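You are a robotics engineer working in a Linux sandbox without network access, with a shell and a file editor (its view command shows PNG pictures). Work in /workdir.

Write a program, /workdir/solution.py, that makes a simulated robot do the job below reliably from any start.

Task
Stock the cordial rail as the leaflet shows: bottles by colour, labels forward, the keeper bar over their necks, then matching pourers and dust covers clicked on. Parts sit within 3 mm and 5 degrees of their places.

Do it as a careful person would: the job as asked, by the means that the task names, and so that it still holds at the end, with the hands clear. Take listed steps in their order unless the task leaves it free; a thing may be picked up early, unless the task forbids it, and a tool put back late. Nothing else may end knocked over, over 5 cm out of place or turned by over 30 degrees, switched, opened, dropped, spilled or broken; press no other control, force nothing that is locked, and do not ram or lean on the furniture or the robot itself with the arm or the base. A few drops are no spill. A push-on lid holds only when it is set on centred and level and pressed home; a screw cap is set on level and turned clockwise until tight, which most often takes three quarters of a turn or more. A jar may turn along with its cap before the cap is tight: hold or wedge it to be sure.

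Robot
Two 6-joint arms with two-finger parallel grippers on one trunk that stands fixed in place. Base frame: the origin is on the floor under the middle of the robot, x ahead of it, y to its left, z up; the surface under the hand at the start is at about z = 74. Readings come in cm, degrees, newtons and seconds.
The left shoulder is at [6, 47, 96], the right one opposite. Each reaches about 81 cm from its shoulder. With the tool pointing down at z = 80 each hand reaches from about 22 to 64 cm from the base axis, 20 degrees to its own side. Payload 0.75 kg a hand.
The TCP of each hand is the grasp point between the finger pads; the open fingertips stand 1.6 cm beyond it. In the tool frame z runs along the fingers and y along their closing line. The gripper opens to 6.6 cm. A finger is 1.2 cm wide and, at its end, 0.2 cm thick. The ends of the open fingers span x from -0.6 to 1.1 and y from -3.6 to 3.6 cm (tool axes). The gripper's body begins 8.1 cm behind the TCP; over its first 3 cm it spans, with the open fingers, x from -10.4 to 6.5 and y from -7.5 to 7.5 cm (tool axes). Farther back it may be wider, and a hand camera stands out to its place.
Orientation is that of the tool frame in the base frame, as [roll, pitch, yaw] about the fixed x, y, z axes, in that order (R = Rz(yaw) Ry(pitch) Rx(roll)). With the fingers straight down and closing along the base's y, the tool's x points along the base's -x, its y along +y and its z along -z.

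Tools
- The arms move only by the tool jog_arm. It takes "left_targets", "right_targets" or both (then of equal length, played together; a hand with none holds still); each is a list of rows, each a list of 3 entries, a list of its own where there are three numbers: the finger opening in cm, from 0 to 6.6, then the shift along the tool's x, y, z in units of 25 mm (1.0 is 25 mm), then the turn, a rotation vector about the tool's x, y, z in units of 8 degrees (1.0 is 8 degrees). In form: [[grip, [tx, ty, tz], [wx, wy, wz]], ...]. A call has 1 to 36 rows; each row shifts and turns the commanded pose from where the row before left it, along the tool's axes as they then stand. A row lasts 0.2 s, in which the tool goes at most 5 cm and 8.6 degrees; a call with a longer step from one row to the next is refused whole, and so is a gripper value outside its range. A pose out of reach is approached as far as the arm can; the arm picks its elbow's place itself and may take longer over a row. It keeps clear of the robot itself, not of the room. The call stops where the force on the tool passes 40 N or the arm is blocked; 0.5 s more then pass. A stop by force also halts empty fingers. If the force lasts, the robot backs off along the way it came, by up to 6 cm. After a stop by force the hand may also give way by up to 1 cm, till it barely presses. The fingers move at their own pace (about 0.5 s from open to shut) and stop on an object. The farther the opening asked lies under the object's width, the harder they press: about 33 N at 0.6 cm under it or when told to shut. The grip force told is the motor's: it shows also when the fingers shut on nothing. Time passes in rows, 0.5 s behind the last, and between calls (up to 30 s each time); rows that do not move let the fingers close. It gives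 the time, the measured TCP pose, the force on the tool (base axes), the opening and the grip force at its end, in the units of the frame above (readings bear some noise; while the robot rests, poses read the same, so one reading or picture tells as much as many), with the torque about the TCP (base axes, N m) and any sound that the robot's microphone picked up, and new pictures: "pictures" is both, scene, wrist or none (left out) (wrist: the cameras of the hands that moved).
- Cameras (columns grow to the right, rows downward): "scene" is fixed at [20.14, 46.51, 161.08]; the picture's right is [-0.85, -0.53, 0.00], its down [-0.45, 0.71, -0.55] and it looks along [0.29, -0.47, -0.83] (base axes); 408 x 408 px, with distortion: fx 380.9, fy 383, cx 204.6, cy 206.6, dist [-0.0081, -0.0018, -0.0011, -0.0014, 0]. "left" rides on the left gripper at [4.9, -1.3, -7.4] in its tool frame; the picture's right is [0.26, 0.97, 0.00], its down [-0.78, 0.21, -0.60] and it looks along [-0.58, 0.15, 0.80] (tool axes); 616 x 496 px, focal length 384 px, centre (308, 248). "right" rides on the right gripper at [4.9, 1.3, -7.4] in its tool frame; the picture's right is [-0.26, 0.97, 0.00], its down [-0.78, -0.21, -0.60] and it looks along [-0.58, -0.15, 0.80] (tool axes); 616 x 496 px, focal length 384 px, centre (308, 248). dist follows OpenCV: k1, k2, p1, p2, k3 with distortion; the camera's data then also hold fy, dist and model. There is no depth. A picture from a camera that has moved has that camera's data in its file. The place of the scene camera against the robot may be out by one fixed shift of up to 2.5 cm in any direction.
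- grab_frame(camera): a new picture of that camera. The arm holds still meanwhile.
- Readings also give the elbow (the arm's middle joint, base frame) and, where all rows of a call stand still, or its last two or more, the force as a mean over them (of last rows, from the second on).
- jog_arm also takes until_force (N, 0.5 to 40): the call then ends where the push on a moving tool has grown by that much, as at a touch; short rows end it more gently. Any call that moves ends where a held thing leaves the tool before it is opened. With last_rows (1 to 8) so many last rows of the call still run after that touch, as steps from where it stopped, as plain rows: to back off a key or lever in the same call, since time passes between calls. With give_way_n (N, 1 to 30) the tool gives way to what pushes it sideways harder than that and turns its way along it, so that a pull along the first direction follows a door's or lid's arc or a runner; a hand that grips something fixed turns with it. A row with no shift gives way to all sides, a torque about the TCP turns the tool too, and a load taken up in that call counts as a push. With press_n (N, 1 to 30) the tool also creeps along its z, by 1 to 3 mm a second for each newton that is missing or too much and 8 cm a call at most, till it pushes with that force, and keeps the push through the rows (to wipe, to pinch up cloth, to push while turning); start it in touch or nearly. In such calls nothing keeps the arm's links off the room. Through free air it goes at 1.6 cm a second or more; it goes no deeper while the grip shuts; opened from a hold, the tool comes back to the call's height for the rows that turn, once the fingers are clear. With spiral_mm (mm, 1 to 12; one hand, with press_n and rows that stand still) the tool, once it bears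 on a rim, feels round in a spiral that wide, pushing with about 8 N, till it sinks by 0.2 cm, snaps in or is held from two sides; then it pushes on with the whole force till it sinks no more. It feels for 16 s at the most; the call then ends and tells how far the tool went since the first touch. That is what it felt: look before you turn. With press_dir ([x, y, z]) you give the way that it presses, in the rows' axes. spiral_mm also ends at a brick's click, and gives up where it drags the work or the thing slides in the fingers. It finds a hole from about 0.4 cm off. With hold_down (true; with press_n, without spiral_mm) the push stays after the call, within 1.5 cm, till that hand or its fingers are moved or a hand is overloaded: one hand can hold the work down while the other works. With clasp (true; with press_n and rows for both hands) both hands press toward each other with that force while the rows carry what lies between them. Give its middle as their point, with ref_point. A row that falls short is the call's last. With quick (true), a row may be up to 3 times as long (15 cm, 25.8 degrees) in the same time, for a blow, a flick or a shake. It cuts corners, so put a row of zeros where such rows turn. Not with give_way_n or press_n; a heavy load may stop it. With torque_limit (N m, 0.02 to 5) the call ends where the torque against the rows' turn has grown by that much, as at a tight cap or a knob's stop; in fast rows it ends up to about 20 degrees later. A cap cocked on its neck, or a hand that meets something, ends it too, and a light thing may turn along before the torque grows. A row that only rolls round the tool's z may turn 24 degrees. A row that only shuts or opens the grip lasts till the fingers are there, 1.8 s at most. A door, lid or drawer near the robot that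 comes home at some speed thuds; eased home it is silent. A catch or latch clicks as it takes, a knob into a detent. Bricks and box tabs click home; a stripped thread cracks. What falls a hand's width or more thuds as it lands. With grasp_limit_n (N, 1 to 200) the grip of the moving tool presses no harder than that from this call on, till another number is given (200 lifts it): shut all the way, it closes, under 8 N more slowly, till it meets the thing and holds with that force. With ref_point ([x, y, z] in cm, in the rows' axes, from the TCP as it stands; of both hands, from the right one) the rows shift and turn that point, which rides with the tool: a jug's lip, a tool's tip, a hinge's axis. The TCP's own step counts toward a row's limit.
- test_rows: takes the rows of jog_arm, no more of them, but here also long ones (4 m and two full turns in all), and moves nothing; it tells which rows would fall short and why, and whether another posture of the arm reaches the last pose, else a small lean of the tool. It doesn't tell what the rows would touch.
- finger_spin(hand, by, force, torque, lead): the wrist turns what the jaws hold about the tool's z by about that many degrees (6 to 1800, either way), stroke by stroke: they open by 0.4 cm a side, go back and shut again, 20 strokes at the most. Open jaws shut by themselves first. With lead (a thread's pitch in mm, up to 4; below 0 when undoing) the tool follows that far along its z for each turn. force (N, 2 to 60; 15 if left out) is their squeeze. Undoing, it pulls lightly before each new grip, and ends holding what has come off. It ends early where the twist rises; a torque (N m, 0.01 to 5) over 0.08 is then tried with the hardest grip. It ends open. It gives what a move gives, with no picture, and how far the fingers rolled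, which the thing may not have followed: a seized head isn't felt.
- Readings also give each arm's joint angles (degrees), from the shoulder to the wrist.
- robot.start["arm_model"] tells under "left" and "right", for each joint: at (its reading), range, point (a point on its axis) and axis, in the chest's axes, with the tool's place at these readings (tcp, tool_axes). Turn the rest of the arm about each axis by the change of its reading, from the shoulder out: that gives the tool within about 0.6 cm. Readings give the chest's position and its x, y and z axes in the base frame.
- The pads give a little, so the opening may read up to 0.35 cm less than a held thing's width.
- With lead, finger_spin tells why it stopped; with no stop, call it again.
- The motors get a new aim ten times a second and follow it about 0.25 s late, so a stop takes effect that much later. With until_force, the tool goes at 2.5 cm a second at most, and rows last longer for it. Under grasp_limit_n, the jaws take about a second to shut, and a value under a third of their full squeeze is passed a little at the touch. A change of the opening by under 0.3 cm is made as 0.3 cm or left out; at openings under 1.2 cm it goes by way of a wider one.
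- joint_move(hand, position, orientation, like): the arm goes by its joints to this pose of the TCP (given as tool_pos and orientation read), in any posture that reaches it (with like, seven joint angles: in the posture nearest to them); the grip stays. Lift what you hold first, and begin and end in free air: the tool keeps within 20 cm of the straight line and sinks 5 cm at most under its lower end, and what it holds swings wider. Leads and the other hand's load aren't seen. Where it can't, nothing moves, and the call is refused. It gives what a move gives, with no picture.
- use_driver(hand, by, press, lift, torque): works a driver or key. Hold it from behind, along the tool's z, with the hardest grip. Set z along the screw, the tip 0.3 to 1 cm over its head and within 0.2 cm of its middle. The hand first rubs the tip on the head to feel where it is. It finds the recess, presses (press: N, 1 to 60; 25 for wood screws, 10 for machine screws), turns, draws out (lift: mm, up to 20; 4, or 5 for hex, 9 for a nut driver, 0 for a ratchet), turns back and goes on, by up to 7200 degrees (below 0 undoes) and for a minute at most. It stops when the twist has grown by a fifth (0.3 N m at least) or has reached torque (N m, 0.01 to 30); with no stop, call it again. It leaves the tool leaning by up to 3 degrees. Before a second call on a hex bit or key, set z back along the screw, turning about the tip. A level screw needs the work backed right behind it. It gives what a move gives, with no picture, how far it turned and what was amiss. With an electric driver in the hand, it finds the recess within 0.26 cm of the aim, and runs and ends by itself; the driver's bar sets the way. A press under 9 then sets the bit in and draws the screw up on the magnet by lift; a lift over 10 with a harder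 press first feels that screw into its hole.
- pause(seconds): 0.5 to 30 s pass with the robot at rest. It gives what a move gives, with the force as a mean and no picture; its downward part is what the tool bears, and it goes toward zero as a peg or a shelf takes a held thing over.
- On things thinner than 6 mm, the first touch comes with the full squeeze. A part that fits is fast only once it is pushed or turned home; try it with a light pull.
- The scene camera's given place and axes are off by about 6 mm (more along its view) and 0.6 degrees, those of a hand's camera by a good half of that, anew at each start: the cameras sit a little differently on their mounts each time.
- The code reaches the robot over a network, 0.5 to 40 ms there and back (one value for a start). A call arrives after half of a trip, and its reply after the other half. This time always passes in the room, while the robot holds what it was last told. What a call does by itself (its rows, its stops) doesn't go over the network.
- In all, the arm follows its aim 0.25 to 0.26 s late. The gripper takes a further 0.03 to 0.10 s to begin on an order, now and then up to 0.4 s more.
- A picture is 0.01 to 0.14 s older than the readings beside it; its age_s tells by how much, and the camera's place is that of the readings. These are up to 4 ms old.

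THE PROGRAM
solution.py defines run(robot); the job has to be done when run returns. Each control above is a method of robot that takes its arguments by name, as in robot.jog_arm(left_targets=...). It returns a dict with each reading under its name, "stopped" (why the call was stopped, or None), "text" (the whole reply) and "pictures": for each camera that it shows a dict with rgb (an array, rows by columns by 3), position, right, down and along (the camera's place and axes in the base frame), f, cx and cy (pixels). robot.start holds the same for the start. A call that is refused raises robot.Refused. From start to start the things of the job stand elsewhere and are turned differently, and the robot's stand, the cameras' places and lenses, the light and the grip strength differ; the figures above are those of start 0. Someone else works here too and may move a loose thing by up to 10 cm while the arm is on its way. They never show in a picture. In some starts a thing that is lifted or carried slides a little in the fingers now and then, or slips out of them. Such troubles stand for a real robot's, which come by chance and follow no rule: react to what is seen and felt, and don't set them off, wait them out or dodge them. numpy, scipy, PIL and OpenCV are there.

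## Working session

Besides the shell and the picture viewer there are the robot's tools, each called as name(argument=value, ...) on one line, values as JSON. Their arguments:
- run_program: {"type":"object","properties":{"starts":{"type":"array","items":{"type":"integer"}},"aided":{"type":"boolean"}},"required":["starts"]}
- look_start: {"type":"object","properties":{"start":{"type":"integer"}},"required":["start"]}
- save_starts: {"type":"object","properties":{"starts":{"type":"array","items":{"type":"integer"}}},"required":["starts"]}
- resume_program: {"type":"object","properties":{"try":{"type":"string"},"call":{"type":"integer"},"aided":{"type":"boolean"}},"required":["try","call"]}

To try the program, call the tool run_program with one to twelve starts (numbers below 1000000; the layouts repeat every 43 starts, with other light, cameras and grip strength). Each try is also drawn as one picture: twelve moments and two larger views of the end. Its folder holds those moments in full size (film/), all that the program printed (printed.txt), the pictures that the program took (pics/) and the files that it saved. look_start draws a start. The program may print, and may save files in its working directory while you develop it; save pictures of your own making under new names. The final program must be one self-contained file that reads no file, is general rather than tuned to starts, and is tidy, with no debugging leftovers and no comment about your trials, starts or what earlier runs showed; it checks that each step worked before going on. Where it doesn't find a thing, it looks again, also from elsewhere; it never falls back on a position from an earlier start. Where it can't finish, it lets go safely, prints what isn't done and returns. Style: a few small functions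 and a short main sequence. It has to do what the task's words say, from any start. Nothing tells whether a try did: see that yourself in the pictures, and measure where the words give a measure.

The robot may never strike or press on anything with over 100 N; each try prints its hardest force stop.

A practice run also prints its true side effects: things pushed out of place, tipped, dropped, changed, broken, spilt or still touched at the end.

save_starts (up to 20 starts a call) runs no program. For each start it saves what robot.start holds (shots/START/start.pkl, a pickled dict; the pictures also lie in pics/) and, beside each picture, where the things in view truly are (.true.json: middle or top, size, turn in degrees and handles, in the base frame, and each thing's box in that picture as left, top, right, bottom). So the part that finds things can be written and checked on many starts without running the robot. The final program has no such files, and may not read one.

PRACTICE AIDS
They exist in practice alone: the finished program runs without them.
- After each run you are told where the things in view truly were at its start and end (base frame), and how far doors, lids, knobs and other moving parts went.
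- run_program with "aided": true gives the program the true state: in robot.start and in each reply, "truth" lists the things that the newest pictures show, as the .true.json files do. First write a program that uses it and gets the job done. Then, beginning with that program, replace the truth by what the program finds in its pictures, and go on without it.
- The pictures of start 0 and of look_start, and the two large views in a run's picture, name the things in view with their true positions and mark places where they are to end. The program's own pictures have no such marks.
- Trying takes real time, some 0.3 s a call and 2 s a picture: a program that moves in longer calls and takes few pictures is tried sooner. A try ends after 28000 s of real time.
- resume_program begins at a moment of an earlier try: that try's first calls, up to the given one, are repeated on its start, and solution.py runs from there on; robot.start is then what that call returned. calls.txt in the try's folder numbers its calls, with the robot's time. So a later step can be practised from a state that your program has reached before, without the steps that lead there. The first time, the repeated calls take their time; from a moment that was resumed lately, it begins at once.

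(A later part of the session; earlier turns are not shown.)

```bash
cd /workdir; cat sol/c_things.py
```

```text
# ------------------------------------------------------------------- things

SOCKETS = dict(green=-9.3, red=-3.1, yellow=3.1, blue=9.3)
HUES = dict(green=[-.5, .7, -.2], red=[.7, -.7, 0], yellow=[0, .6, -.6], blue=[-.6, 0, .6])
CREAM = dict(green=[.4, 0, .6], red=[0, .5, .5], yellow=[0, 0, 1], blue=[.5, .5, 0])
POSTS = 13.7


def grasp_table(pose, width, cost, fitting):
    """Grasps: the tool's pose in a thing's frame, the width between the pads, a cost, and one more for fitting it so.

    Planning fills in the openings before and after the grasp, and the thing's pose in its seat, in its base's frame.
    """
    return np.rec.fromarrays([pose, width, cost, fitting, 0 * cost, 0 * cost, 0 * pose], dtype=[
        ('pose', float, (4, 4)), ('width', float), ('cost', float), ('fitting', float),
        ('opening', float), ('release', float), ('seat', float, (4, 4))])


class Thing:
    """Something made of convex pieces. Its pose, None till it is found, follows its carrier: a hand or its base.

    It belongs at the pose seat in the frame of base. It goes down by HOVER and then into it by DEPTH, and is in under HOME.
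    There it may be turned and shifted by about PLAY, and sits right if it is within TOLERANCE.
    """
    level, spread, reach, SLANT, SWING, HOVER, TALL = True, [.2, .2, 3, .5, .5, .05], 22, 68, 0, 1.5, False

    def __init__(self, name, pieces, base=None, seat=None):
        self.name, self.local, self.carrier = name, None, None
        self.last = np.array([46, 38 if self.TALL else -22, TABLE])
        self.base, self.seat = base, seat
        self.shape, self.points = [hull(piece) for piece in pieces], np.vstack(pieces)
        self.size = np.ptp(self.points, axis=0).max()
        self.outline = self.points[np.linspace(0, len(self.points) - 1, 20).astype(int)]

    @property
    def pose(self):
        return self.carrier.pose @ self.local if self.carrier else self.local

    def put(self, pose, carrier=None):
        self.last = self.last if self.pose is None else self.pose[:3, 3]
        self.local, self.carrier = inv(carrier.pose) @ pose if carrier else pose, carrier

    @property
    def miss(self):
        """How far it is turned and shifted from its seat."""
        return untwist(inv(self.base.pose @ self.seat) @ self.pose)

    def rides_on(self, thing):
        return self.carrier is thing or isinstance(self.carrier, Thing) and self.carrier.rides_on(thing)

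    def solids(self):
        pose = self.pose
        return [] if pose is None else [solid.at(pose) for solid in self.shape]

    def is_seen(self, fit):
        return fit.count * fit.share > 13 and fit.share > .55 if self.base else fit.count > 50 and fit.share > .72

    def lookalikes(self, pose):
        """Poses that are easily taken for each other."""
        return [pose]

    def has_colour(self, pose, views, blockers):
        return True


def slab_edges(eye, x, y, low, high, weights):
    """The silhouette of a block with half sizes x and y, seen from above."""
    rows = []
    for s in (-1, 1):
        a, b = (low if s * eye[1] > y else high), (low if s * eye[0] > x else high)
        rows += [line([-x, s * y, a], [x, s * y, a], [0, s, 0], weights, int(4 * x)),
                 line([s * x, -y, b], [s * x, y, b], [s, 0, 0], weights, int(4 * y))]
    return rows


class Rail(Thing):
    """Its front, with the coloured tags, is on its -y side."""
    TALL, REGION = True, grid(range(32, 70, 4), range(-14, 32, 4), [77])

    def __init__(self):
        posts = [rings([(.65, z) for z in np.arange(3, 13, 1.4)] + [(.4, 14.25)], x, n=6) for x in (-POSTS, POSTS)]
        super().__init__('rail', [grid([-14.9, 14.9], [-3.6, 3.6], [0, 3])] + posts)
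        self.outline = grid(np.linspace(-15, 15, 9), [-3.4, 3.4], [3])

    def edges(self, eye):
        rows = []
        for x in SOCKETS.values():
            for z, other in ((3, .9), (.9, 3)):
                rim = circle([x, 0, z], 2.5, 1, -DARK, 40)
                behind = rim[:, :3] + (eye - rim[:, :3]) * (other - z) / (eye[2] - z)
                rows.append(rim[norm(behind[:, :2] - [x, 0], axis=1) < 2.25])
        E = np.vstack(slab_edges(eye, 14.8, 3.4, 3, 3, DARK))
        return np.vstack(rows + [E[((eye - E[:, :3]) * E[:, 6:9]).sum(1) < -1]])

    def fittings(self, eye):
        """The outlines of its posts and, if they face the eye, of its tags."""
        rows = [moved(shift(x), turned([(.6, 3), (.6, 12.8)], eye - [x, 0, 0], ANY, 1, .6)) for x in (-POSTS, POSTS)]
        for colour, x in SOCKETS.items() if -eye[1] - 3.4 > .25 * norm(eye) else []:
            rows += [line([x + 2.75 * s, -3.42, 1.3], [x + 2.75 * s, -3.42, 2.6], [s, 0, 0], HUES[colour], 5) for s in (-1, 1)]
            rows += [line([x - 2.5, -3.42, z], [x + 2.5, -3.42, z], [0, 0, z - 2], HUES[colour], 6) for z in (1.12, 2.78)]
        return np.vstack(rows)

    def guesses(self, views, board):
        def template(x, y):
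            block = (abs(x) < 14.8) & (abs(y) < 3.4)
            sockets = np.hypot(abs(abs(x) - 6.2) - 3.1, y) < 2.5
            return 2. * (block & ~sockets) - (~block & (abs(x) < 17) & (abs(y) < 6))
        greys = [view.ground(view.image.max(2), 3) for view in views]
        dark = np.nansum([np.clip((.6 - grey / np.nanpercentile(grey, 70)) * 5, -1, 1) for grey in greys], 0)
        M = best_place(dark, template, range(0, 180, 3))
        return [M if self.pose is None or M[:3, 0] @ self.pose[:3, 0] > 0 else M @ turn(2, 180)]

    def front_votes(self, view):
        """Positive where the view shows the tags on the front or none on the back, negative the other way round."""
        votes = 0
        for sense, M in ((1, self.pose), (-1, self.pose @ turn(2, 180))):
            eye = (inv(M) @ view.camera)[:3, 3]
            for colour, x in SOCKETS.items():
                tag = apply(M, grid(x + np.linspace(-2, 2, 9), [-3.45], [1.2, 1.7, 2.2]))
                if -eye[1] - 3.4 > .25 * norm(eye) and view.sees(tag).all():
                    votes += sense * (2 if view.has(colour, tag).mean() > .2 else -1)
        return votes


class Board(Thing):
    """The board for the pourers (in a strip), the covers (on pegs) and the bar (on its +y side)."""
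    HOLDERS, BAR, REGION = (-9, -3, 3, 9), shift(0, 6.5, 2), grid(range(28, 70, 4), range(-32, 0, 4), [75])

    def __init__(self):
        pegs = [rings([(.3, .8), (.3, 1.4), (.3, 2)], x, -6.2, n=6) for x in self.HOLDERS]
        rests = [grid([x - .5, x + .5], [4.1, 8.9], [.8, 2.3]) for x in (-6.2, 6.2)]
        super().__init__('board', [grid([-15, 15], [-9, 9], [0, .8]), grid([-12, 12], [-1.6, 1.6], [.8, 2.8])] + pegs + rests)
        self.outline = grid(np.linspace(-18, 18, 7), [-10, -3, 3, 9], [1])

    def edges(self, eye):
        """The plate's outline; till it is known which way round it lies, with that of the bar."""
        E = np.vstack(slab_edges(eye, 15, 9, 0, .8, WARM))
        bar = Bar.edges(eye - self.BAR[:3, 3]) + np.r_[self.BAR[:3, 3], np.zeros(6), -WARM]
        return np.vstack([E[E[:, 1] < 4], bar[:len(bar) * (self.pose is None)]])

    def guesses(self, views, board):
        def template(x, y):
            plate = (abs(x) < 15) & (abs(y) < 9)
            return 2. * (plate & (y < 4.6)) - (~plate & (abs(x) < 18) & (abs(y) < 12))
        wood = np.nansum([2 * view.ground(view.shades['wood'], .8) - 1 for view in views], 0)
        middles = (0, 180) if self.pose is None else [untwist(self.pose)[2]]
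        poses = [best_place(wood, template, middle + np.arange(-90, 90, 4)) for middle in middles]
        return [M @ shift(y=y) for M in poses for y in (-1.4, -.7, 0, .7, 1.4)]

    def height_at(self, x, y):
        """The height of what a loose part lies on at these places."""
        if self.pose is None:
            return TABLE + 0 * x
        P = apply(inv(self.pose), np.c_[x, y, 0 * x])
        return TABLE + .8 * ((abs(P[:, 0]) < 15) & (abs(P[:, 1]) < 9))


class Bar(Thing):
    DEPTH, HOME, WEIGHT, CLICKS, SLANT, SWING = 2.1, -.15, 1., False, 45, 4
    PLAY, TOLERANCE = [1.5, 1.5, 1, .3, .3, .4], [4, .9, 2, .35, .35, .25]
    HOLES = [(x, 1.25) for x in SOCKETS.values()] + [(-POSTS, .48), (POSTS, .48)]

    def __init__(self, rail):
        super().__init__('keeper bar', [grid(np.linspace(-14.7, 14.7, 21), [-1.9, 0, 1.9], [0, .5])], rail, shift(z=12.8))

    @staticmethod
    def edges(eye):
        z = .5 * (eye[2] > 0)
        E = np.vstack([circle([x, 0, z], r, -1, ANY, int(28 * r)) for x, r in Bar.HOLES])
        return np.vstack([E[((eye - E[:, :3]) * E[:, 6:9]).sum(1) < 0]] + slab_edges(eye, 14.7, 1.9, .5 - z, z, ANY))

    def guesses(self, views, board):
        return [board.pose @ board.BAR]

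    def twins(self, n):
        return turn(2, 180 * rng.integers(2, size=n))

    def grasps(self, n):
        """Across its edges from above, or by its faces from the side."""
        x, lean, depth, flat = rng.uniform(-8, 8, n), rng.uniform(-70, 70, n), rng.choice([.6, .6, 1, 1.4], n), rng.random(n) < .4
        edges = shift(x, 0, .25) @ turn(1, 180 - lean) @ self.twins(n) @ shift(-.3, 0, -depth)
        x = np.where(flat, 6.2 * rng.integers(-1, 2, n), x)
        faces = self.twins(n) @ shift(x, -.7, .25) @ turn(2, lean * .8) @ turn(0, -90) @ self.twins(n) @ shift(-.3)
        cost = (x / 6) ** 2 + (lean / 50) ** 2 + np.where(flat, 1.5, 5 * (depth - .6))
        return grasp_table(np.where(flat[:, None, None], faces, edges), np.where(flat, .5, 3.8), cost, cost)


class Turned(Thing):
    """A coloured thing that is round about its z axis, which starts at its foot.

    RESTS lists the ways it may rest: its tilt and the height of its coloured middle.
    HOLDER is the y and z of its foot in the board's holders.
    """
    spread, reach = [8, 8, .1, .5, .5, .5], 7

    def __init__(self, name, colour, profiles, painted, base, seat):
        super().__init__(f'{colour} {name}', [rings(profile) for profile in profiles], base, seat)
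        self.colour, self.painted = colour, np.array(painted, float)

    def twins(self, n):
        """Random turns that leave it looking the same."""
        return turn(2, rng.uniform(0, 360, n))

    @staticmethod
    def across(height, lean, depth):
        """Tool poses all round it that close across its axis; at lean 0 the fingers come from its top."""
        n = len(height)
        return (shift(z=height) @ turn(2, rng.uniform(0, 360, n)) @ turn(1, 180 - lean) @
                turn(2, 180 * rng.integers(2, size=n)) @ shift(-.3, 0, -depth))

    def paint(self):
        """The shades that show on it, each with points inside of it."""
        return [(self.colour, self.painted)]

    def has_colour(self, pose, views, blockers):
        points = apply(pose, self.painted)
        shown = np.concatenate([view.has(self.colour, points[view.sees(points, blockers)]) for view in views])
        return shown.sum() > max(.45 * len(shown), 3)

    def guesses(self, views, board):
        """Of many ways to rest where the pictures have its colour, some that fill that colour best."""
        poses = np.concatenate([self.resting(view, board, 12000 // len(views)) for view in views])
        score = np.zeros(len(poses))
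        for shade, points in self.paint():
            points = apply(poses, points)
            for view in views:
                seen = view.sees(points.reshape(-1, 3)).reshape(points.shape[:2])
                score += (seen * (view.has(shade, points) - .6 * (shade == self.colour))).sum(1)
        ends, chosen = apply(poses, self.points[[0, -1]] * UP), []
        while len(chosen) < 10 and len(poses) and score.max() > 0:
            best = score.argmax()
            chosen.append(poses[best])
            score[norm(ends - ends[best], axis=2).max(1) < 1.3] = 0
        return chosen + [board.pose @ shift(x, *self.HOLDER) for x in board.HOLDERS if self.HOLDER and board.pose is not None]

    def resting(self, view, board, n):
        """Random poses, standing or lying, whose coloured middle shows near that colour in a view."""
        pixels = np.argwhere(view.shades[self.colour])[:, ::-1]
        n = min(n, 10 * len(pixels))
        rays = np.c_[(pixels[rng.integers(max(len(pixels), 1), size=n)] - CENTRE) / FOCAL, np.ones(n)] @ view.camera[:3, :3].T
        tilt, height = np.array(self.RESTS)[rng.integers(len(self.RESTS), size=n)].T
        eye, z = view.camera[:3, 3], TABLE + height
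        for _ in range(2):
            x, y, _ = (eye + rays * ((z - eye[2]) / rays[:, 2])[:, None]).T
            z = board.height_at(x, y) + height
        poses = shift(x, y, z) @ turn(2, rng.uniform(0, 360, n)) @ turn(1, tilt) @ shift(z=-self.painted[:, 2].mean())
        return poses[(rays[:, 2] < 0) & (x > 20) & (x < 75) & (y > -44) & (y < 70)]


class Bottle(Turned):
    """Its label is on its -y side; LABEL_ENDS are the directions from its axis to the label's two upright edges."""
    HOVER, DEPTH, HOME, WEIGHT, CLICKS, TALL = 3, 2.1, .4, 3., False, True
    PLAY, TOLERANCE = [1, 1, .1, .3, .3, .3], [3, 3, 2.7, .6, .6, .5]
    spread, reach, RESTS, HOLDER = [.3, .3, .1, .5, .5, .1], 16, [(0, 9.7)], None
    LABEL_ENDS = np.array([[-.866, -.5, 0], [.866, -.5, 0]])

    def __init__(self, colour, rail):
        body, neck = [(2.4, 0), (2.4, 3), (2.4, 6), (2.4, 9.4), (2, 10.6), (1, 11.8)], [(1, 11.8), (1, 14)]
        liquid = rings([(0.1, 9.4), (1.2, 9.4), (1.9, 9.4), (1.9, 7.5)])
        super().__init__('bottle', colour, [body, neck], liquid, rail, shift(SOCKETS[colour], 0, .9))

    def is_seen(self, fit):
        return fit.count > 30 and fit.share > .47

    @staticmethod
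    def faces(points, eye):
        """Which points on its side face an eye."""
        return ((eye - points) * points)[:, :2].sum(1) > .5 * norm(points[:, :2], axis=1) * norm(eye - points, axis=1)

    def edges(self, eye):
        """The cordial's outline, or the label's where that covers it; the cordial's top from the side, the lip from above."""
        E, slope = turned([(2.3, .58), (2.3, 9.6)], eye, HUES[self.colour], pitch=.3), (eye[2] - 9.6) / norm(eye[:2])
        E[(E[:, 1] < -1.1) & (abs(E[:, 2] - 6) < 2.7)] *= np.r_[2.45 / 2.3, 2.45 / 2.3, np.ones(7), ANY]
        label = np.vstack([circle([0, 0, z], 2.45, 1, CREAM[self.colour], 36) for z in (3.3, 7.1)])
        label[:, 6:9] = np.outer(label[:, 2] - 5, UP)
        lip = [turned([(1, 13.77), (.9, 14)], eye, DARK), circle([0, 0, 14], .75, -1, DARK, 30)]
        return np.vstack([E[(E[:, 2] < 9.59) | (slope < .6)], label[self.faces(label[:, :3], eye) & (label[:, 1] < -1.3)]] +
                         lip * bool(slope > .8))

    def labelled(self, eye):
        """Its outline with the label's upright edges."""
        E = np.vstack([line(2.45 * end + 3.4 * UP, 2.45 * end + 7 * UP, [0, 1, 0] - end[1] * end, CREAM[self.colour], 20)
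                       for end in self.LABEL_ENDS])
        return np.vstack([self.edges(eye), E[self.faces(E[:, :3], eye)]])

    def face_label(self, views, blockers):
        """Turns its pose so that the label lies about where the views have it."""
        ring, angles, cream = rings([(2.45, z) for z in (3.7, 5.2, 6.7)], n=90), np.arange(0, 360, 4), 0
        points = apply(self.pose, ring)
        for view in views:
            seen = view.sees(points, blockers) & self.faces(ring, (inv(self.pose) @ view.camera)[:3, 3])
            cream += seen * (2. * view.has('cream', points) - 1)
        label = apply(turn(2, -angles), ring)[..., 1] < 2.45 * self.LABEL_ENDS[0, 1]
        self.put(self.pose @ turn(2, angles[(label @ cream + 5 * (angles == 0)).argmax()]), self.carrier)

    def fit_label(self, views, blockers):
        """Turns its pose by the label's edges, in each view on its own; tells whether they show these well."""
        self.face_label(views, blockers)
        fits = [Fit([view], self.labelled, self.pose, [.3, .3, 8, .3, .3, .2], 7, blockers) for view in views]
        angles, weights = np.array([(untwist(inv(self.pose) @ fit.pose)[2], fit.doubt[2] ** -2) for fit in fits]).T
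        if weights.max() > 2:
            self.put(self.pose @ turn(2, np.average(angles, weights=weights ** 2)), self.carrier)
        return weights[weights > 2].sum() > 5

    def twins(self, n):
        return shift(np.zeros(n))

    def grasps(self, n):
        lean = rng.uniform(0, 85, n)
        cost = (lean / 45) ** 2
        return grasp_table(self.across(np.full(n, 13.05), lean, np.interp(lean, [0, 60], [.55, .3])), np.full(n, 2.), cost, cost)


class Pourer(Turned):
    level, DEPTH, HOME, WEIGHT, CLICKS = False, 1.7, .7, .1, True
    PLUG, COLLAR, SPOUT = [(.52, 0), (.68, .3), (.68, 1.7)], [(1.36, 1.7), (1.36, 2.78), (1.25, 2.9)], [(.34, 2.9), (.23, 6.3)]
    RESTS, HOLDER = [(64, 1.47), (80, 1.45), (92, 1.37), (92, 1.37), (108, 1.45), (120, 1.6)], (0, 1.1)

    def __init__(self, bottle):
        painted = rings([(1.1, 1.95), (1.1, 2.65)], n=7)
        super().__init__('pourer', bottle.colour, [self.PLUG, self.COLLAR, self.SPOUT], painted, bottle, shift(z=12.3))

    def grasps(self, n):
        """By the collar; to lift it, also by the plug or the spout."""
        piece, lean, depth = rng.choice(3, n, p=[.25, .5, .25]), rng.uniform(0, 150, n), rng.uniform(.3, 1.15, n)
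        height = np.choose(piece, [rng.uniform(.4, .9, n), rng.uniform(2.2, 2.55, n), rng.uniform(4, 5.6, n)])
        width = np.choose(piece, [1.36, 2.72, .68 - .065 * (height - 2.9)])
        cost = np.choose(piece, [.5, 0, .7]) + (depth - .3) ** 2
        return grasp_table(self.across(height, lean, depth), width, cost, np.where(piece == 1, (lean / 70) ** 2, np.inf))

    def paint(self):
        return [(self.colour, self.painted), ('dark', rings([(.3, .3), (.4, .8)], n=3))]

    def edges(self, eye):
        plug, collar, spout = turned(self.PLUG, eye, DARK, 16), turned(self.COLLAR, eye, HUES[self.colour]), turned(self.SPOUT, eye, ANY, 8, .3)
        ends = np.vstack([plug[plug[:, 2] < 1.69], spout[spout[:, 2] > 2.91]])
        return np.vstack([collar[~self.shape[0].hides(collar[:, :3], eye)], ends[~self.shape[1].hides(ends[:, :3], eye)]])


class Cover(Turned):
    level, DEPTH, HOME, WEIGHT, CLICKS = False, 3.4, 1.2, 0., True
    PROFILE = [(.78, 0), (.62, 3.5), (.44, 4.15)]
    RESTS, HOLDER = [(0, 2.3), (93, .68), (93, .68), (93, .68), (93, .68), (80, 1.1), (105, 1.1)], (-6.2, .8)

    def __init__(self, pourer):
        painted = rings([(.45, z) for z in (.4, 1.4, 2.4, 3.4)] + [(.15, 3.9)], n=4)
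        super().__init__('dust cover', pourer.colour, [self.PROFILE], painted, pourer, shift(z=2.9))

    def edges(self, eye):
        return turned(self.PROFILE, eye, HUES[self.colour], 20)

    def lookalikes(self, pose):
        return [pose, pose @ shift(z=4.15) @ turn(1, 180)]

    def grasps(self, n):
        height, lean, depth = rng.uniform(.6, 3.4, n), rng.uniform(0, 150, n), rng.uniform(.3, 1.2, n)
        lowest = np.maximum(height - .6 - (1.66 - depth) * abs(np.cos(np.radians(lean))), 0)
        cost = .2 * (height - 2) ** 2 + (depth - .3) ** 2
        return grasp_table(self.across(height, lean, depth), 1.56 - .09 * lowest, cost, (lean / 70) ** 2)
```

```bash
cd /workdir; cat sol/d_arm.py
```

```text
# --------------------------------------------------------------------- arms

GIVE = np.array([.55, .22, .2, 1.3, .6, 1.5])    # each joint's yield in degrees per N m
RUN_UP = np.array([.3, .45, .7, .5, .45, .55])    # how far each joint backs off to come to a pose anew
FOREARM, FOREARM_POINTS = post(5, -FORE, 3), rings([(4.5, z) for z in (3, -4, -11, -18, -25)], n=6)
ELBOW_POINTS = grid([-10, 4], [-4, 4], [-4, 4])
ERROR_SPREAD = np.r_[1.2, .6, .7, 3, 1.5, 3.5, [.2] * 3, [.4] * 3, [.25] * 3, [.35] * 3]


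class Arm:
    """One arm. Poses are true ones: the readings corrected by self.errors, which are the
    joints' offsets, a twist of the arm's base and a twist of its camera."""

    def __init__(self, robot, name):
        self.robot, self.name, self.side = robot, name, 1 if name == 'right' else -1
        s = self.side
        along, right = np.array([-.577, -.153 * s, .802]), np.array([-.256 * s, .967, 0])
        self.drawn_mount = shift(4.857, 1.288 * s, -7.375)
        self.drawn_mount[:3, :3] = Rotation.from_matrix(np.c_[right, np.cross(along, right), along]).as_matrix()
        self.set_errors(np.zeros(18))
        self.opening, self.load, self.hold, self.clicked = 6.6, None, None, False
        self.read(robot.start)
        self.rest(np.zeros(6))

    def set_errors(self, errors):
        self.errors = errors
        self.base = shift(*shoulder(self.side)) @ twist(errors[6:12]) @ shift(*-shoulder(self.side))
        self.mount = twist(errors[12:]) @ self.drawn_mount

    def pose_at(self, q):
        return self.base @ forward(self.side, q + self.errors[:6])

    def joints_for(self, M):
        return inverse(self.side, inv(self.base) @ M) - self.errors[:6]

    @property
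    def pose(self):
        return self.pose_at(self.q)

    def read(self, reply):
        M = shift(*reply[self.name + '_tool_pos'])
        M[:3, :3] = Rotation.from_euler('xyz', reply[self.name + '_orientation'], degrees=True).as_matrix()
        self.q, self.width = inverse(self.side, M), reply[self.name + '_width']
        self.force = np.array(reply.get(self.name + '_mean force', reply[self.name + '_force']))
        self.clicked |= any(sound in str(reply.get('heard')) for sound in ('snap', 'click'))
        self.reply = reply

    def yielding(self, q, point):
        """How far the joints give for each newton that pushes up at a point that rides on the tool."""
        return GIVE * np.degrees(jacobian(lambda q: self.pose_at(q)[2:3] @ np.r_[point, 1], q)[1][0]) / 100

    def lag(self, q):
        """How far the joints' aims must lie beyond q for gravity, and how much farther for friction."""
        r = norm((links(self.side, q)[1][:3, 3] - shoulder(self.side))[:2])
        load = self.load.WEIGHT * self.yielding(q, self.load.local[:3, 3]) if self.load else 0
        return np.array([0, -.025 * r, -.48, 0, -.15, 0]) + load, np.array([.2, .012 * r, .35, .1, .12, .22])

    def send(self, aims, **options):
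        """Runs the rows that lead through these joint aims."""
        rows = []
        for M in forward(self.side, np.array(aims)):
            v = untwist(inv(self.aim) @ M)
            n = int(max(norm(v[:3]) / 8.4, norm(v[3:]) / 4.8)) + 1
            for pose in [blend(self.aim, M, (i + 1) / n) for i in range(n)]:
                v, self.aim = untwist(inv(self.aim) @ pose), pose
                rows.append([float(self.opening), list(v[3:] / 2.5), list(v[:3] / 8)])
        for i in range(0, len(rows), 36):
            self.read(self.robot.jog_arm(**{self.name + '_targets': rows[i:i + 36]}, **options))
            stop = self.reply['stopped'] or next((key for key in self.reply if 'out of reach' in key), None)
            if stop:
                self.rest(np.zeros(6))
                raise Failed(f'the {self.name} arm stopped: {stop}')

    def rest(self, play):
        """Takes the arm to be at its goal, with its joints leaning against their friction in the directions play."""
        sag, self.band = self.lag(self.q)
        self.goal, self.play, self.trim = self.pose, play, np.zeros(6)
        self.aim = forward(self.side, self.q + sag + play * self.band)

    def follow(self, path):
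        """Goes through the joint angles of path, a row for each."""
        aims, play = [], self.play
        for a, b in zip([self.q] + list(path), path):
            play = np.where(abs(b - a) > .01, np.sign(b - a), play)
            sag, band = self.lag(b)
            aims.append(b + sag + play * band)
        self.send(aims + aims[-1:])
        self.rest(play)

    def reach(self, poses):
        q = self.joints_for(poses)
        if np.isnan(q).any():
            raise Failed(f'out of the {self.name} arm\'s reach')
        return q

    def aim_for(self, q):
        return q + self.lag(q)[0] + self.trim + self.play * self.band

    def line_up(self, M, way, point=(0, 0, 0), tolerance=.06, tries=6):
        """Comes to the pose M along a way, anew till a point that rides on the tool lies on its line.

        This learns the joints' sag and friction, and leaves them leaning as they will when the tool goes on.
        """
        q, before = self.reach(np.array([M, shift(*-.8 * way) @ M]))
        self.goal, self.play = M, np.where(q > before, 1, -1)
        for attempt in range(tries):
            aim, run = self.aim_for(q), q - before + self.play * (RUN_UP + 2 * self.band)
            self.send([aim - run] * 2)
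            back = aim - run - self.q
            self.send(aim - np.outer([.5, .2, 0], run))
            band = (self.band + np.clip((aim - self.q - back) * self.play / 2, .05, 1.1)) / 2
            self.trim, self.band = self.trim + self.play * (self.band - band), band
            error = ((M - self.pose) @ np.r_[point, 1])[:3]
            if norm(error - .7 * (error @ way) * way) < tolerance * (1 + attempt / 4):
                return
            self.trim += (q - self.q) * (1 if attempt < 2 else .6)

    def trace(self, poses):
        """Goes on from its goal through the poses, a row for each."""
        path, aims = self.reach(np.array([self.goal, *poses])), []
        for a, b in zip(path, path[1:]):
            self.play = np.where(abs(b - a) > .03 * abs(b - a).max(), np.sign(b - a), self.play)
            aims.append(self.aim_for(b))
        self.goal = poses[-1]
        self.send(aims)

    def slide(self, M, step=.7, steer=0.):
        """Goes straight on to a pose, by about step in each row; steer of its miss is made up for from then on."""
        v = untwist(inv(self.goal) @ M)
        n = int(max(norm(v[3:]), norm(v[:3]) / 3) / step) + 1
        self.trace([blend(self.goal, M, (i + 1) / n) for i in range(n)])
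        self.trim += steer * np.clip(self.joints_for(M) - self.q, -.5, .5)

    def wiggle(self, point, radius, swing):
        """Circles a point that rides on the tool round its goal, and swings the tool about the vertical through it."""
        a, size = np.arange(1, 19) * np.pi / 3, np.interp(np.arange(18), [0, 4, 12, 17], [.4, 1, 1, 0])
        middle = shift(*apply(self.goal, point[None])[0])
        self.trace(shift(radius * size * np.cos(a), radius * size * np.sin(a)) @ middle @
                   turn(2, swing * size * np.sin(a * 2 / 3)) @ inv(middle) @ self.goal)

    def relax(self):
        """Stops pushing."""
        self.goal, self.play = self.pose, np.zeros(6)
        self.send([self.aim_for(self.q)])

    @property
    def lead(self):
        """How far its goal lies under the tool."""
        return self.pose[2, 3] - self.goal[2, 3]

    def sink(self, depth, step=.25, steer=0.):
        """Goes on straight down by depth, or till it bears on something; tells whether it went all the way."""
        free = self.force[2]
        for goal in shift(z=-np.linspace(0, depth, int(depth / step) + 2)[1:]) @ self.goal:
            self.slide(goal, steer=steer)
            if self.force[2] - free > 4.5 or self.lead > .9:
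                return False
        return True

    def headroom(self, M, most):
        """How far, up to most, the tool can go straight up from a pose with ease."""
        q = self.joints_for(shift(z=np.arange(0, most + 1.5)) @ M)
        easy = ((q[1:] > LOW + 5) & (q[1:] < HIGH - 3) & (abs(np.diff(q, axis=0)) < 8)).all(1)
        return min(easy.cumprod().sum(), most)

    def press(self, point):
        """Pushes straight down with a point that rides on the tool, harder and harder till there is a click."""
        steer = 0
        for force in range(6, 45, 3):
            if self.clicked or norm(self.force) > 33:
                break
            q = self.reach(shift(z=self.lead) @ self.goal)
            steer += .8 * np.clip(q - self.q, -.6, .6)
            self.send([self.aim_for(q) + steer - force * self.yielding(q, point)] * 2)

    def grip(self, opening):
        self.opening = opening
        self.send([inverse(self.side, self.aim)] * 3)

    def open_wide(self, solids):
        if self.opening < 6.6 and self.room(self.q[None], solids, 6.6)[0] > 1:
            self.grip(6.6)

    def solids(self):
        wrist = self.base @ links(self.side, self.q + self.errors[:6])[1]
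        return [solid.at(self.pose) for solid in hand_solids(self.width)] + [FOREARM.at(wrist)]

    def reaches(self, q):
        return ((q > LOW) & (q < HIGH)).all(-1)

    def room(self, q, solids, opening=None, load=None, least=2.5):
        """The clearance of the arm, if under least, at each set of joint angles, with points of a load in the tool's frame."""
        if opening is None:
            opening, load = max(self.opening, self.width), self.load and apply(self.load.local, self.load.points)
        elbow, wrist, tool = (self.base @ M for M in links(self.side, q + self.errors[:6]))
        for M, points in ((elbow, ELBOW_POINTS), (wrist, FOREARM_POINTS), (tool, load)):
            least = least if points is None else clearance(M, points, solids, least)
        return hand_room(tool, opening, solids, least)

    def paced(self, corners, pace=1.):
        """Joint angles, one for each row, along straight pieces in joint space, with a soft start and end."""
        fine = np.vstack([corners[:1]] + [np.linspace(a, b, 2 + 60 // len(corners))[1:] for a, b in zip(corners, corners[1:])])
        M = forward(self.side, fine)
        steps = untwist(inv(M[:-1]) @ M[1:])
        cost = np.max([norm(steps[:, :3], axis=1) / 7.5, norm(steps[:, 3:], axis=1) / 4,
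                       abs(np.diff(fine, axis=0)).max(1) / 10], 0) / pace
        along = np.r_[0, np.cumsum(cost)]
        n = int(along[-1] + 2.5)
        speed = np.minimum(np.minimum(np.arange(n) + .7, n - np.arange(n) - .3), 2)
        marks = along[-1] * np.cumsum(speed) / speed.sum()
        return np.array([np.interp(marks, along, column) for column in fine.T]).T

    def ways(self, start, end, level, n=900):
        """Random ways between two sets of joint angles, the short ones first; level ones only turn the tool about the vertical."""
        hats = np.array([np.interp(np.arange(31), [0, 5, 15, 25, 30], row) for row in np.eye(5)]).T
        t, size = (hats @ [0, .03, .5, .97, 1])[:, None], np.linspace(0, 1, n)[:, None, None]
        stray, rise = hats[:, 1:4] @ rng.normal(size=(n, 3, 6)) * size, hats[:, 1:4] @ rng.random((n, 3, 1)) * size ** .5
        if level:
            A, B = self.pose_at(np.array([start, end]))
            a, b = A[:3, 3] - HAND * A[:3, 2], B[:3, 3] - HAND * B[:3, 2]
            swing = untwist(B @ inv(A))[2]
            swing = swing - 360 * np.sign(swing) * rng.integers(2, size=(n, 1))
            wrists = a + t * (b - a) + stray[..., :3] * [6, 6, 3] + rise * rng.uniform(-12, 22, (n, 1, 1)) * UP
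            exact = self.joints_for(shift(*np.moveaxis(wrists, -1, 0)) @ turn(2, swing * t.T + 25 * stray[..., 3]) @ shift(*-a) @ A)
            q = exact + t * (end - exact[:, -1:])
            q = q[(abs(q - exact).max((1, 2)) < 20) & (abs(np.diff(q, axis=1)).max((1, 2)) < 30)]
        else:
            q = start + t * (end - start) + stray * [20, 15, 20, 40, 30, 40] - rise * [0, 35, 0, 0, 0, 0]
        slack = np.maximum(np.maximum(LOW - [start, end], [start, end] - HIGH).max(0), 0) + 1
        q = q[((q > LOW - slack) & (q < HIGH + slack)).all((1, 2))]
        return q[np.argsort(norm(np.diff(q, axis=1) * [2, 2, 2, 1, 1, 1], axis=2).sum(1))]

    def free_way(self, start, end, solids, level=False, margin=1.5, **held):
        """The rows of a short way that keeps clear of the solids, by less than margin only near its ends; or None."""
        ends, tips = self.room(np.array([start, end]), solids, **held) - .2, self.pose_at(np.array([start, end]))[:, :3, 3]

        def clear(q):
            apart = norm(self.pose_at(q)[:, None, :3, 3] - tips, axis=2)
            return self.room(q, solids, **held) >= np.minimum(margin, (ends + .1 * margin * apart).min(1))
        ways = self.ways(start, end, level)
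        for batch in np.split(ways, [1, 10, 50, 150, 350]):
            for corners in batch[clear(batch.reshape(-1, 6)).reshape(-1, 31).all(1)][:8] if len(batch) else []:
                path = self.paced(corners)
                if clear(np.vstack([path, (path[1:] + path[:-1]) / 2])).all():
                    return path

    def travel(self, q, solids):
        for margin in (2, 1.5, 1.2, .8) if np.isfinite(q).all() else []:
            path = self.free_way(self.q, q, solids, bool(self.load and self.load.level), margin)
            if path is not None:
                return self.follow(path)
        raise Failed(f'the {self.name} arm has no free way')


# -------------------------------------------------------------- calibration

class Survey:
    """Learns the arms' errors, and the poses of landmarks that stand level, from sightings of these."""

    def __init__(self, arms, marks):
        self.arms, self.marks, self.sightings = arms, marks, []

    def note(self, view, fit, mark):
        spread = inv(fit.information + np.eye(6) * 1e-2) + np.diag([.05] * 3 + [.02] * 3) ** 2
        self.sightings.append((view.arm, view.q, inv(fit.pose) @ view.camera, np.linalg.cholesky(inv(spread)).T, mark))

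    def places(self, x):
        return {mark: mark.pose @ shift(v[0], v[1]) @ turn(2, v[2])
                for mark, v in zip(self.marks, x[36:].reshape(-1, 3)) if mark.pose is not None}

    def misses(self, x):
        """The weighted miss of each sighting if the errors and the shifts of the landmarks are x."""
        out, places = np.zeros((len(self.sightings), 6)), self.places(x)
        for arm, errors in zip(self.arms, x[:36].reshape(2, 18)):
            arm.set_errors(errors)
            mine = [i for i, s in enumerate(self.sightings) if s[0] is arm]
            if mine:
                _, q, seen, weight, marks = map(np.array, zip(*[self.sightings[i] for i in mine]))
                miss = untwist(seen @ inv(arm.pose_at(q) @ arm.mount) @ [places[mark] for mark in marks])
                out[mine] = (weight @ miss[..., None])[..., 0]
        return out

    def solve(self):
        """Updates the arms' errors and the landmarks' poses; gives the squared miss of each sighting."""
        x = np.r_[self.arms[0].errors, self.arms[1].errors, np.zeros(3 * len(self.marks))]
        prior = np.r_[ERROR_SPREAD, ERROR_SPREAD, np.full(3 * len(self.marks), 100.)] ** -2
        for i in range(4):
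            r, J = jacobian(lambda x: self.misses(x).ravel(), x)
            w = np.repeat(1 / (1 + (r.reshape(-1, 6) ** 2).sum(1) / 25), 6) if i else np.ones(len(r))
            x = x - np.linalg.solve(J.T @ (J * w[:, None]) + np.diag(prior), J.T @ (w * r) + prior * x)
        misses = self.misses(x)
        for mark, pose in self.places(x).items():
            mark.put(pose)
        return (misses ** 2).sum(1)


def look_poses(arm, target, distances, slant, n=6000):
    """Random joint angles at which the hand's camera has a point in the open part of its picture."""
    heading, tilt, roll = rng.uniform(-180, 180, n), slant * np.sqrt(rng.random(n)), rng.uniform(-180, 180, n)
    cameras = shift(*target) @ turn(2, heading) @ turn(1, 180 - tilt) @ turn(2, roll) @ shift(z=-rng.uniform(*distances, n))
    q = arm.joints_for(cameras @ turn(0, -14) @ inv(arm.mount))
    return q[arm.reaches(q)]


def varied(candidates, start, n):
    """n of the joint angles that differ most from each other, in an order that is short to go from start."""
    scale, chosen = np.array([10, 10, 15, 50, 25, 80]), list(candidates[:1])
    while 0 < len(chosen) < n:
        chosen.append(candidates[norm((candidates[:, None] - chosen) / scale, axis=2).min(1).argmax()])
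    order = [start]
    while chosen:
        order.append(chosen.pop(int(np.argmin([abs(q - order[-1]).max() for q in chosen]))))
    return order[1:]
```

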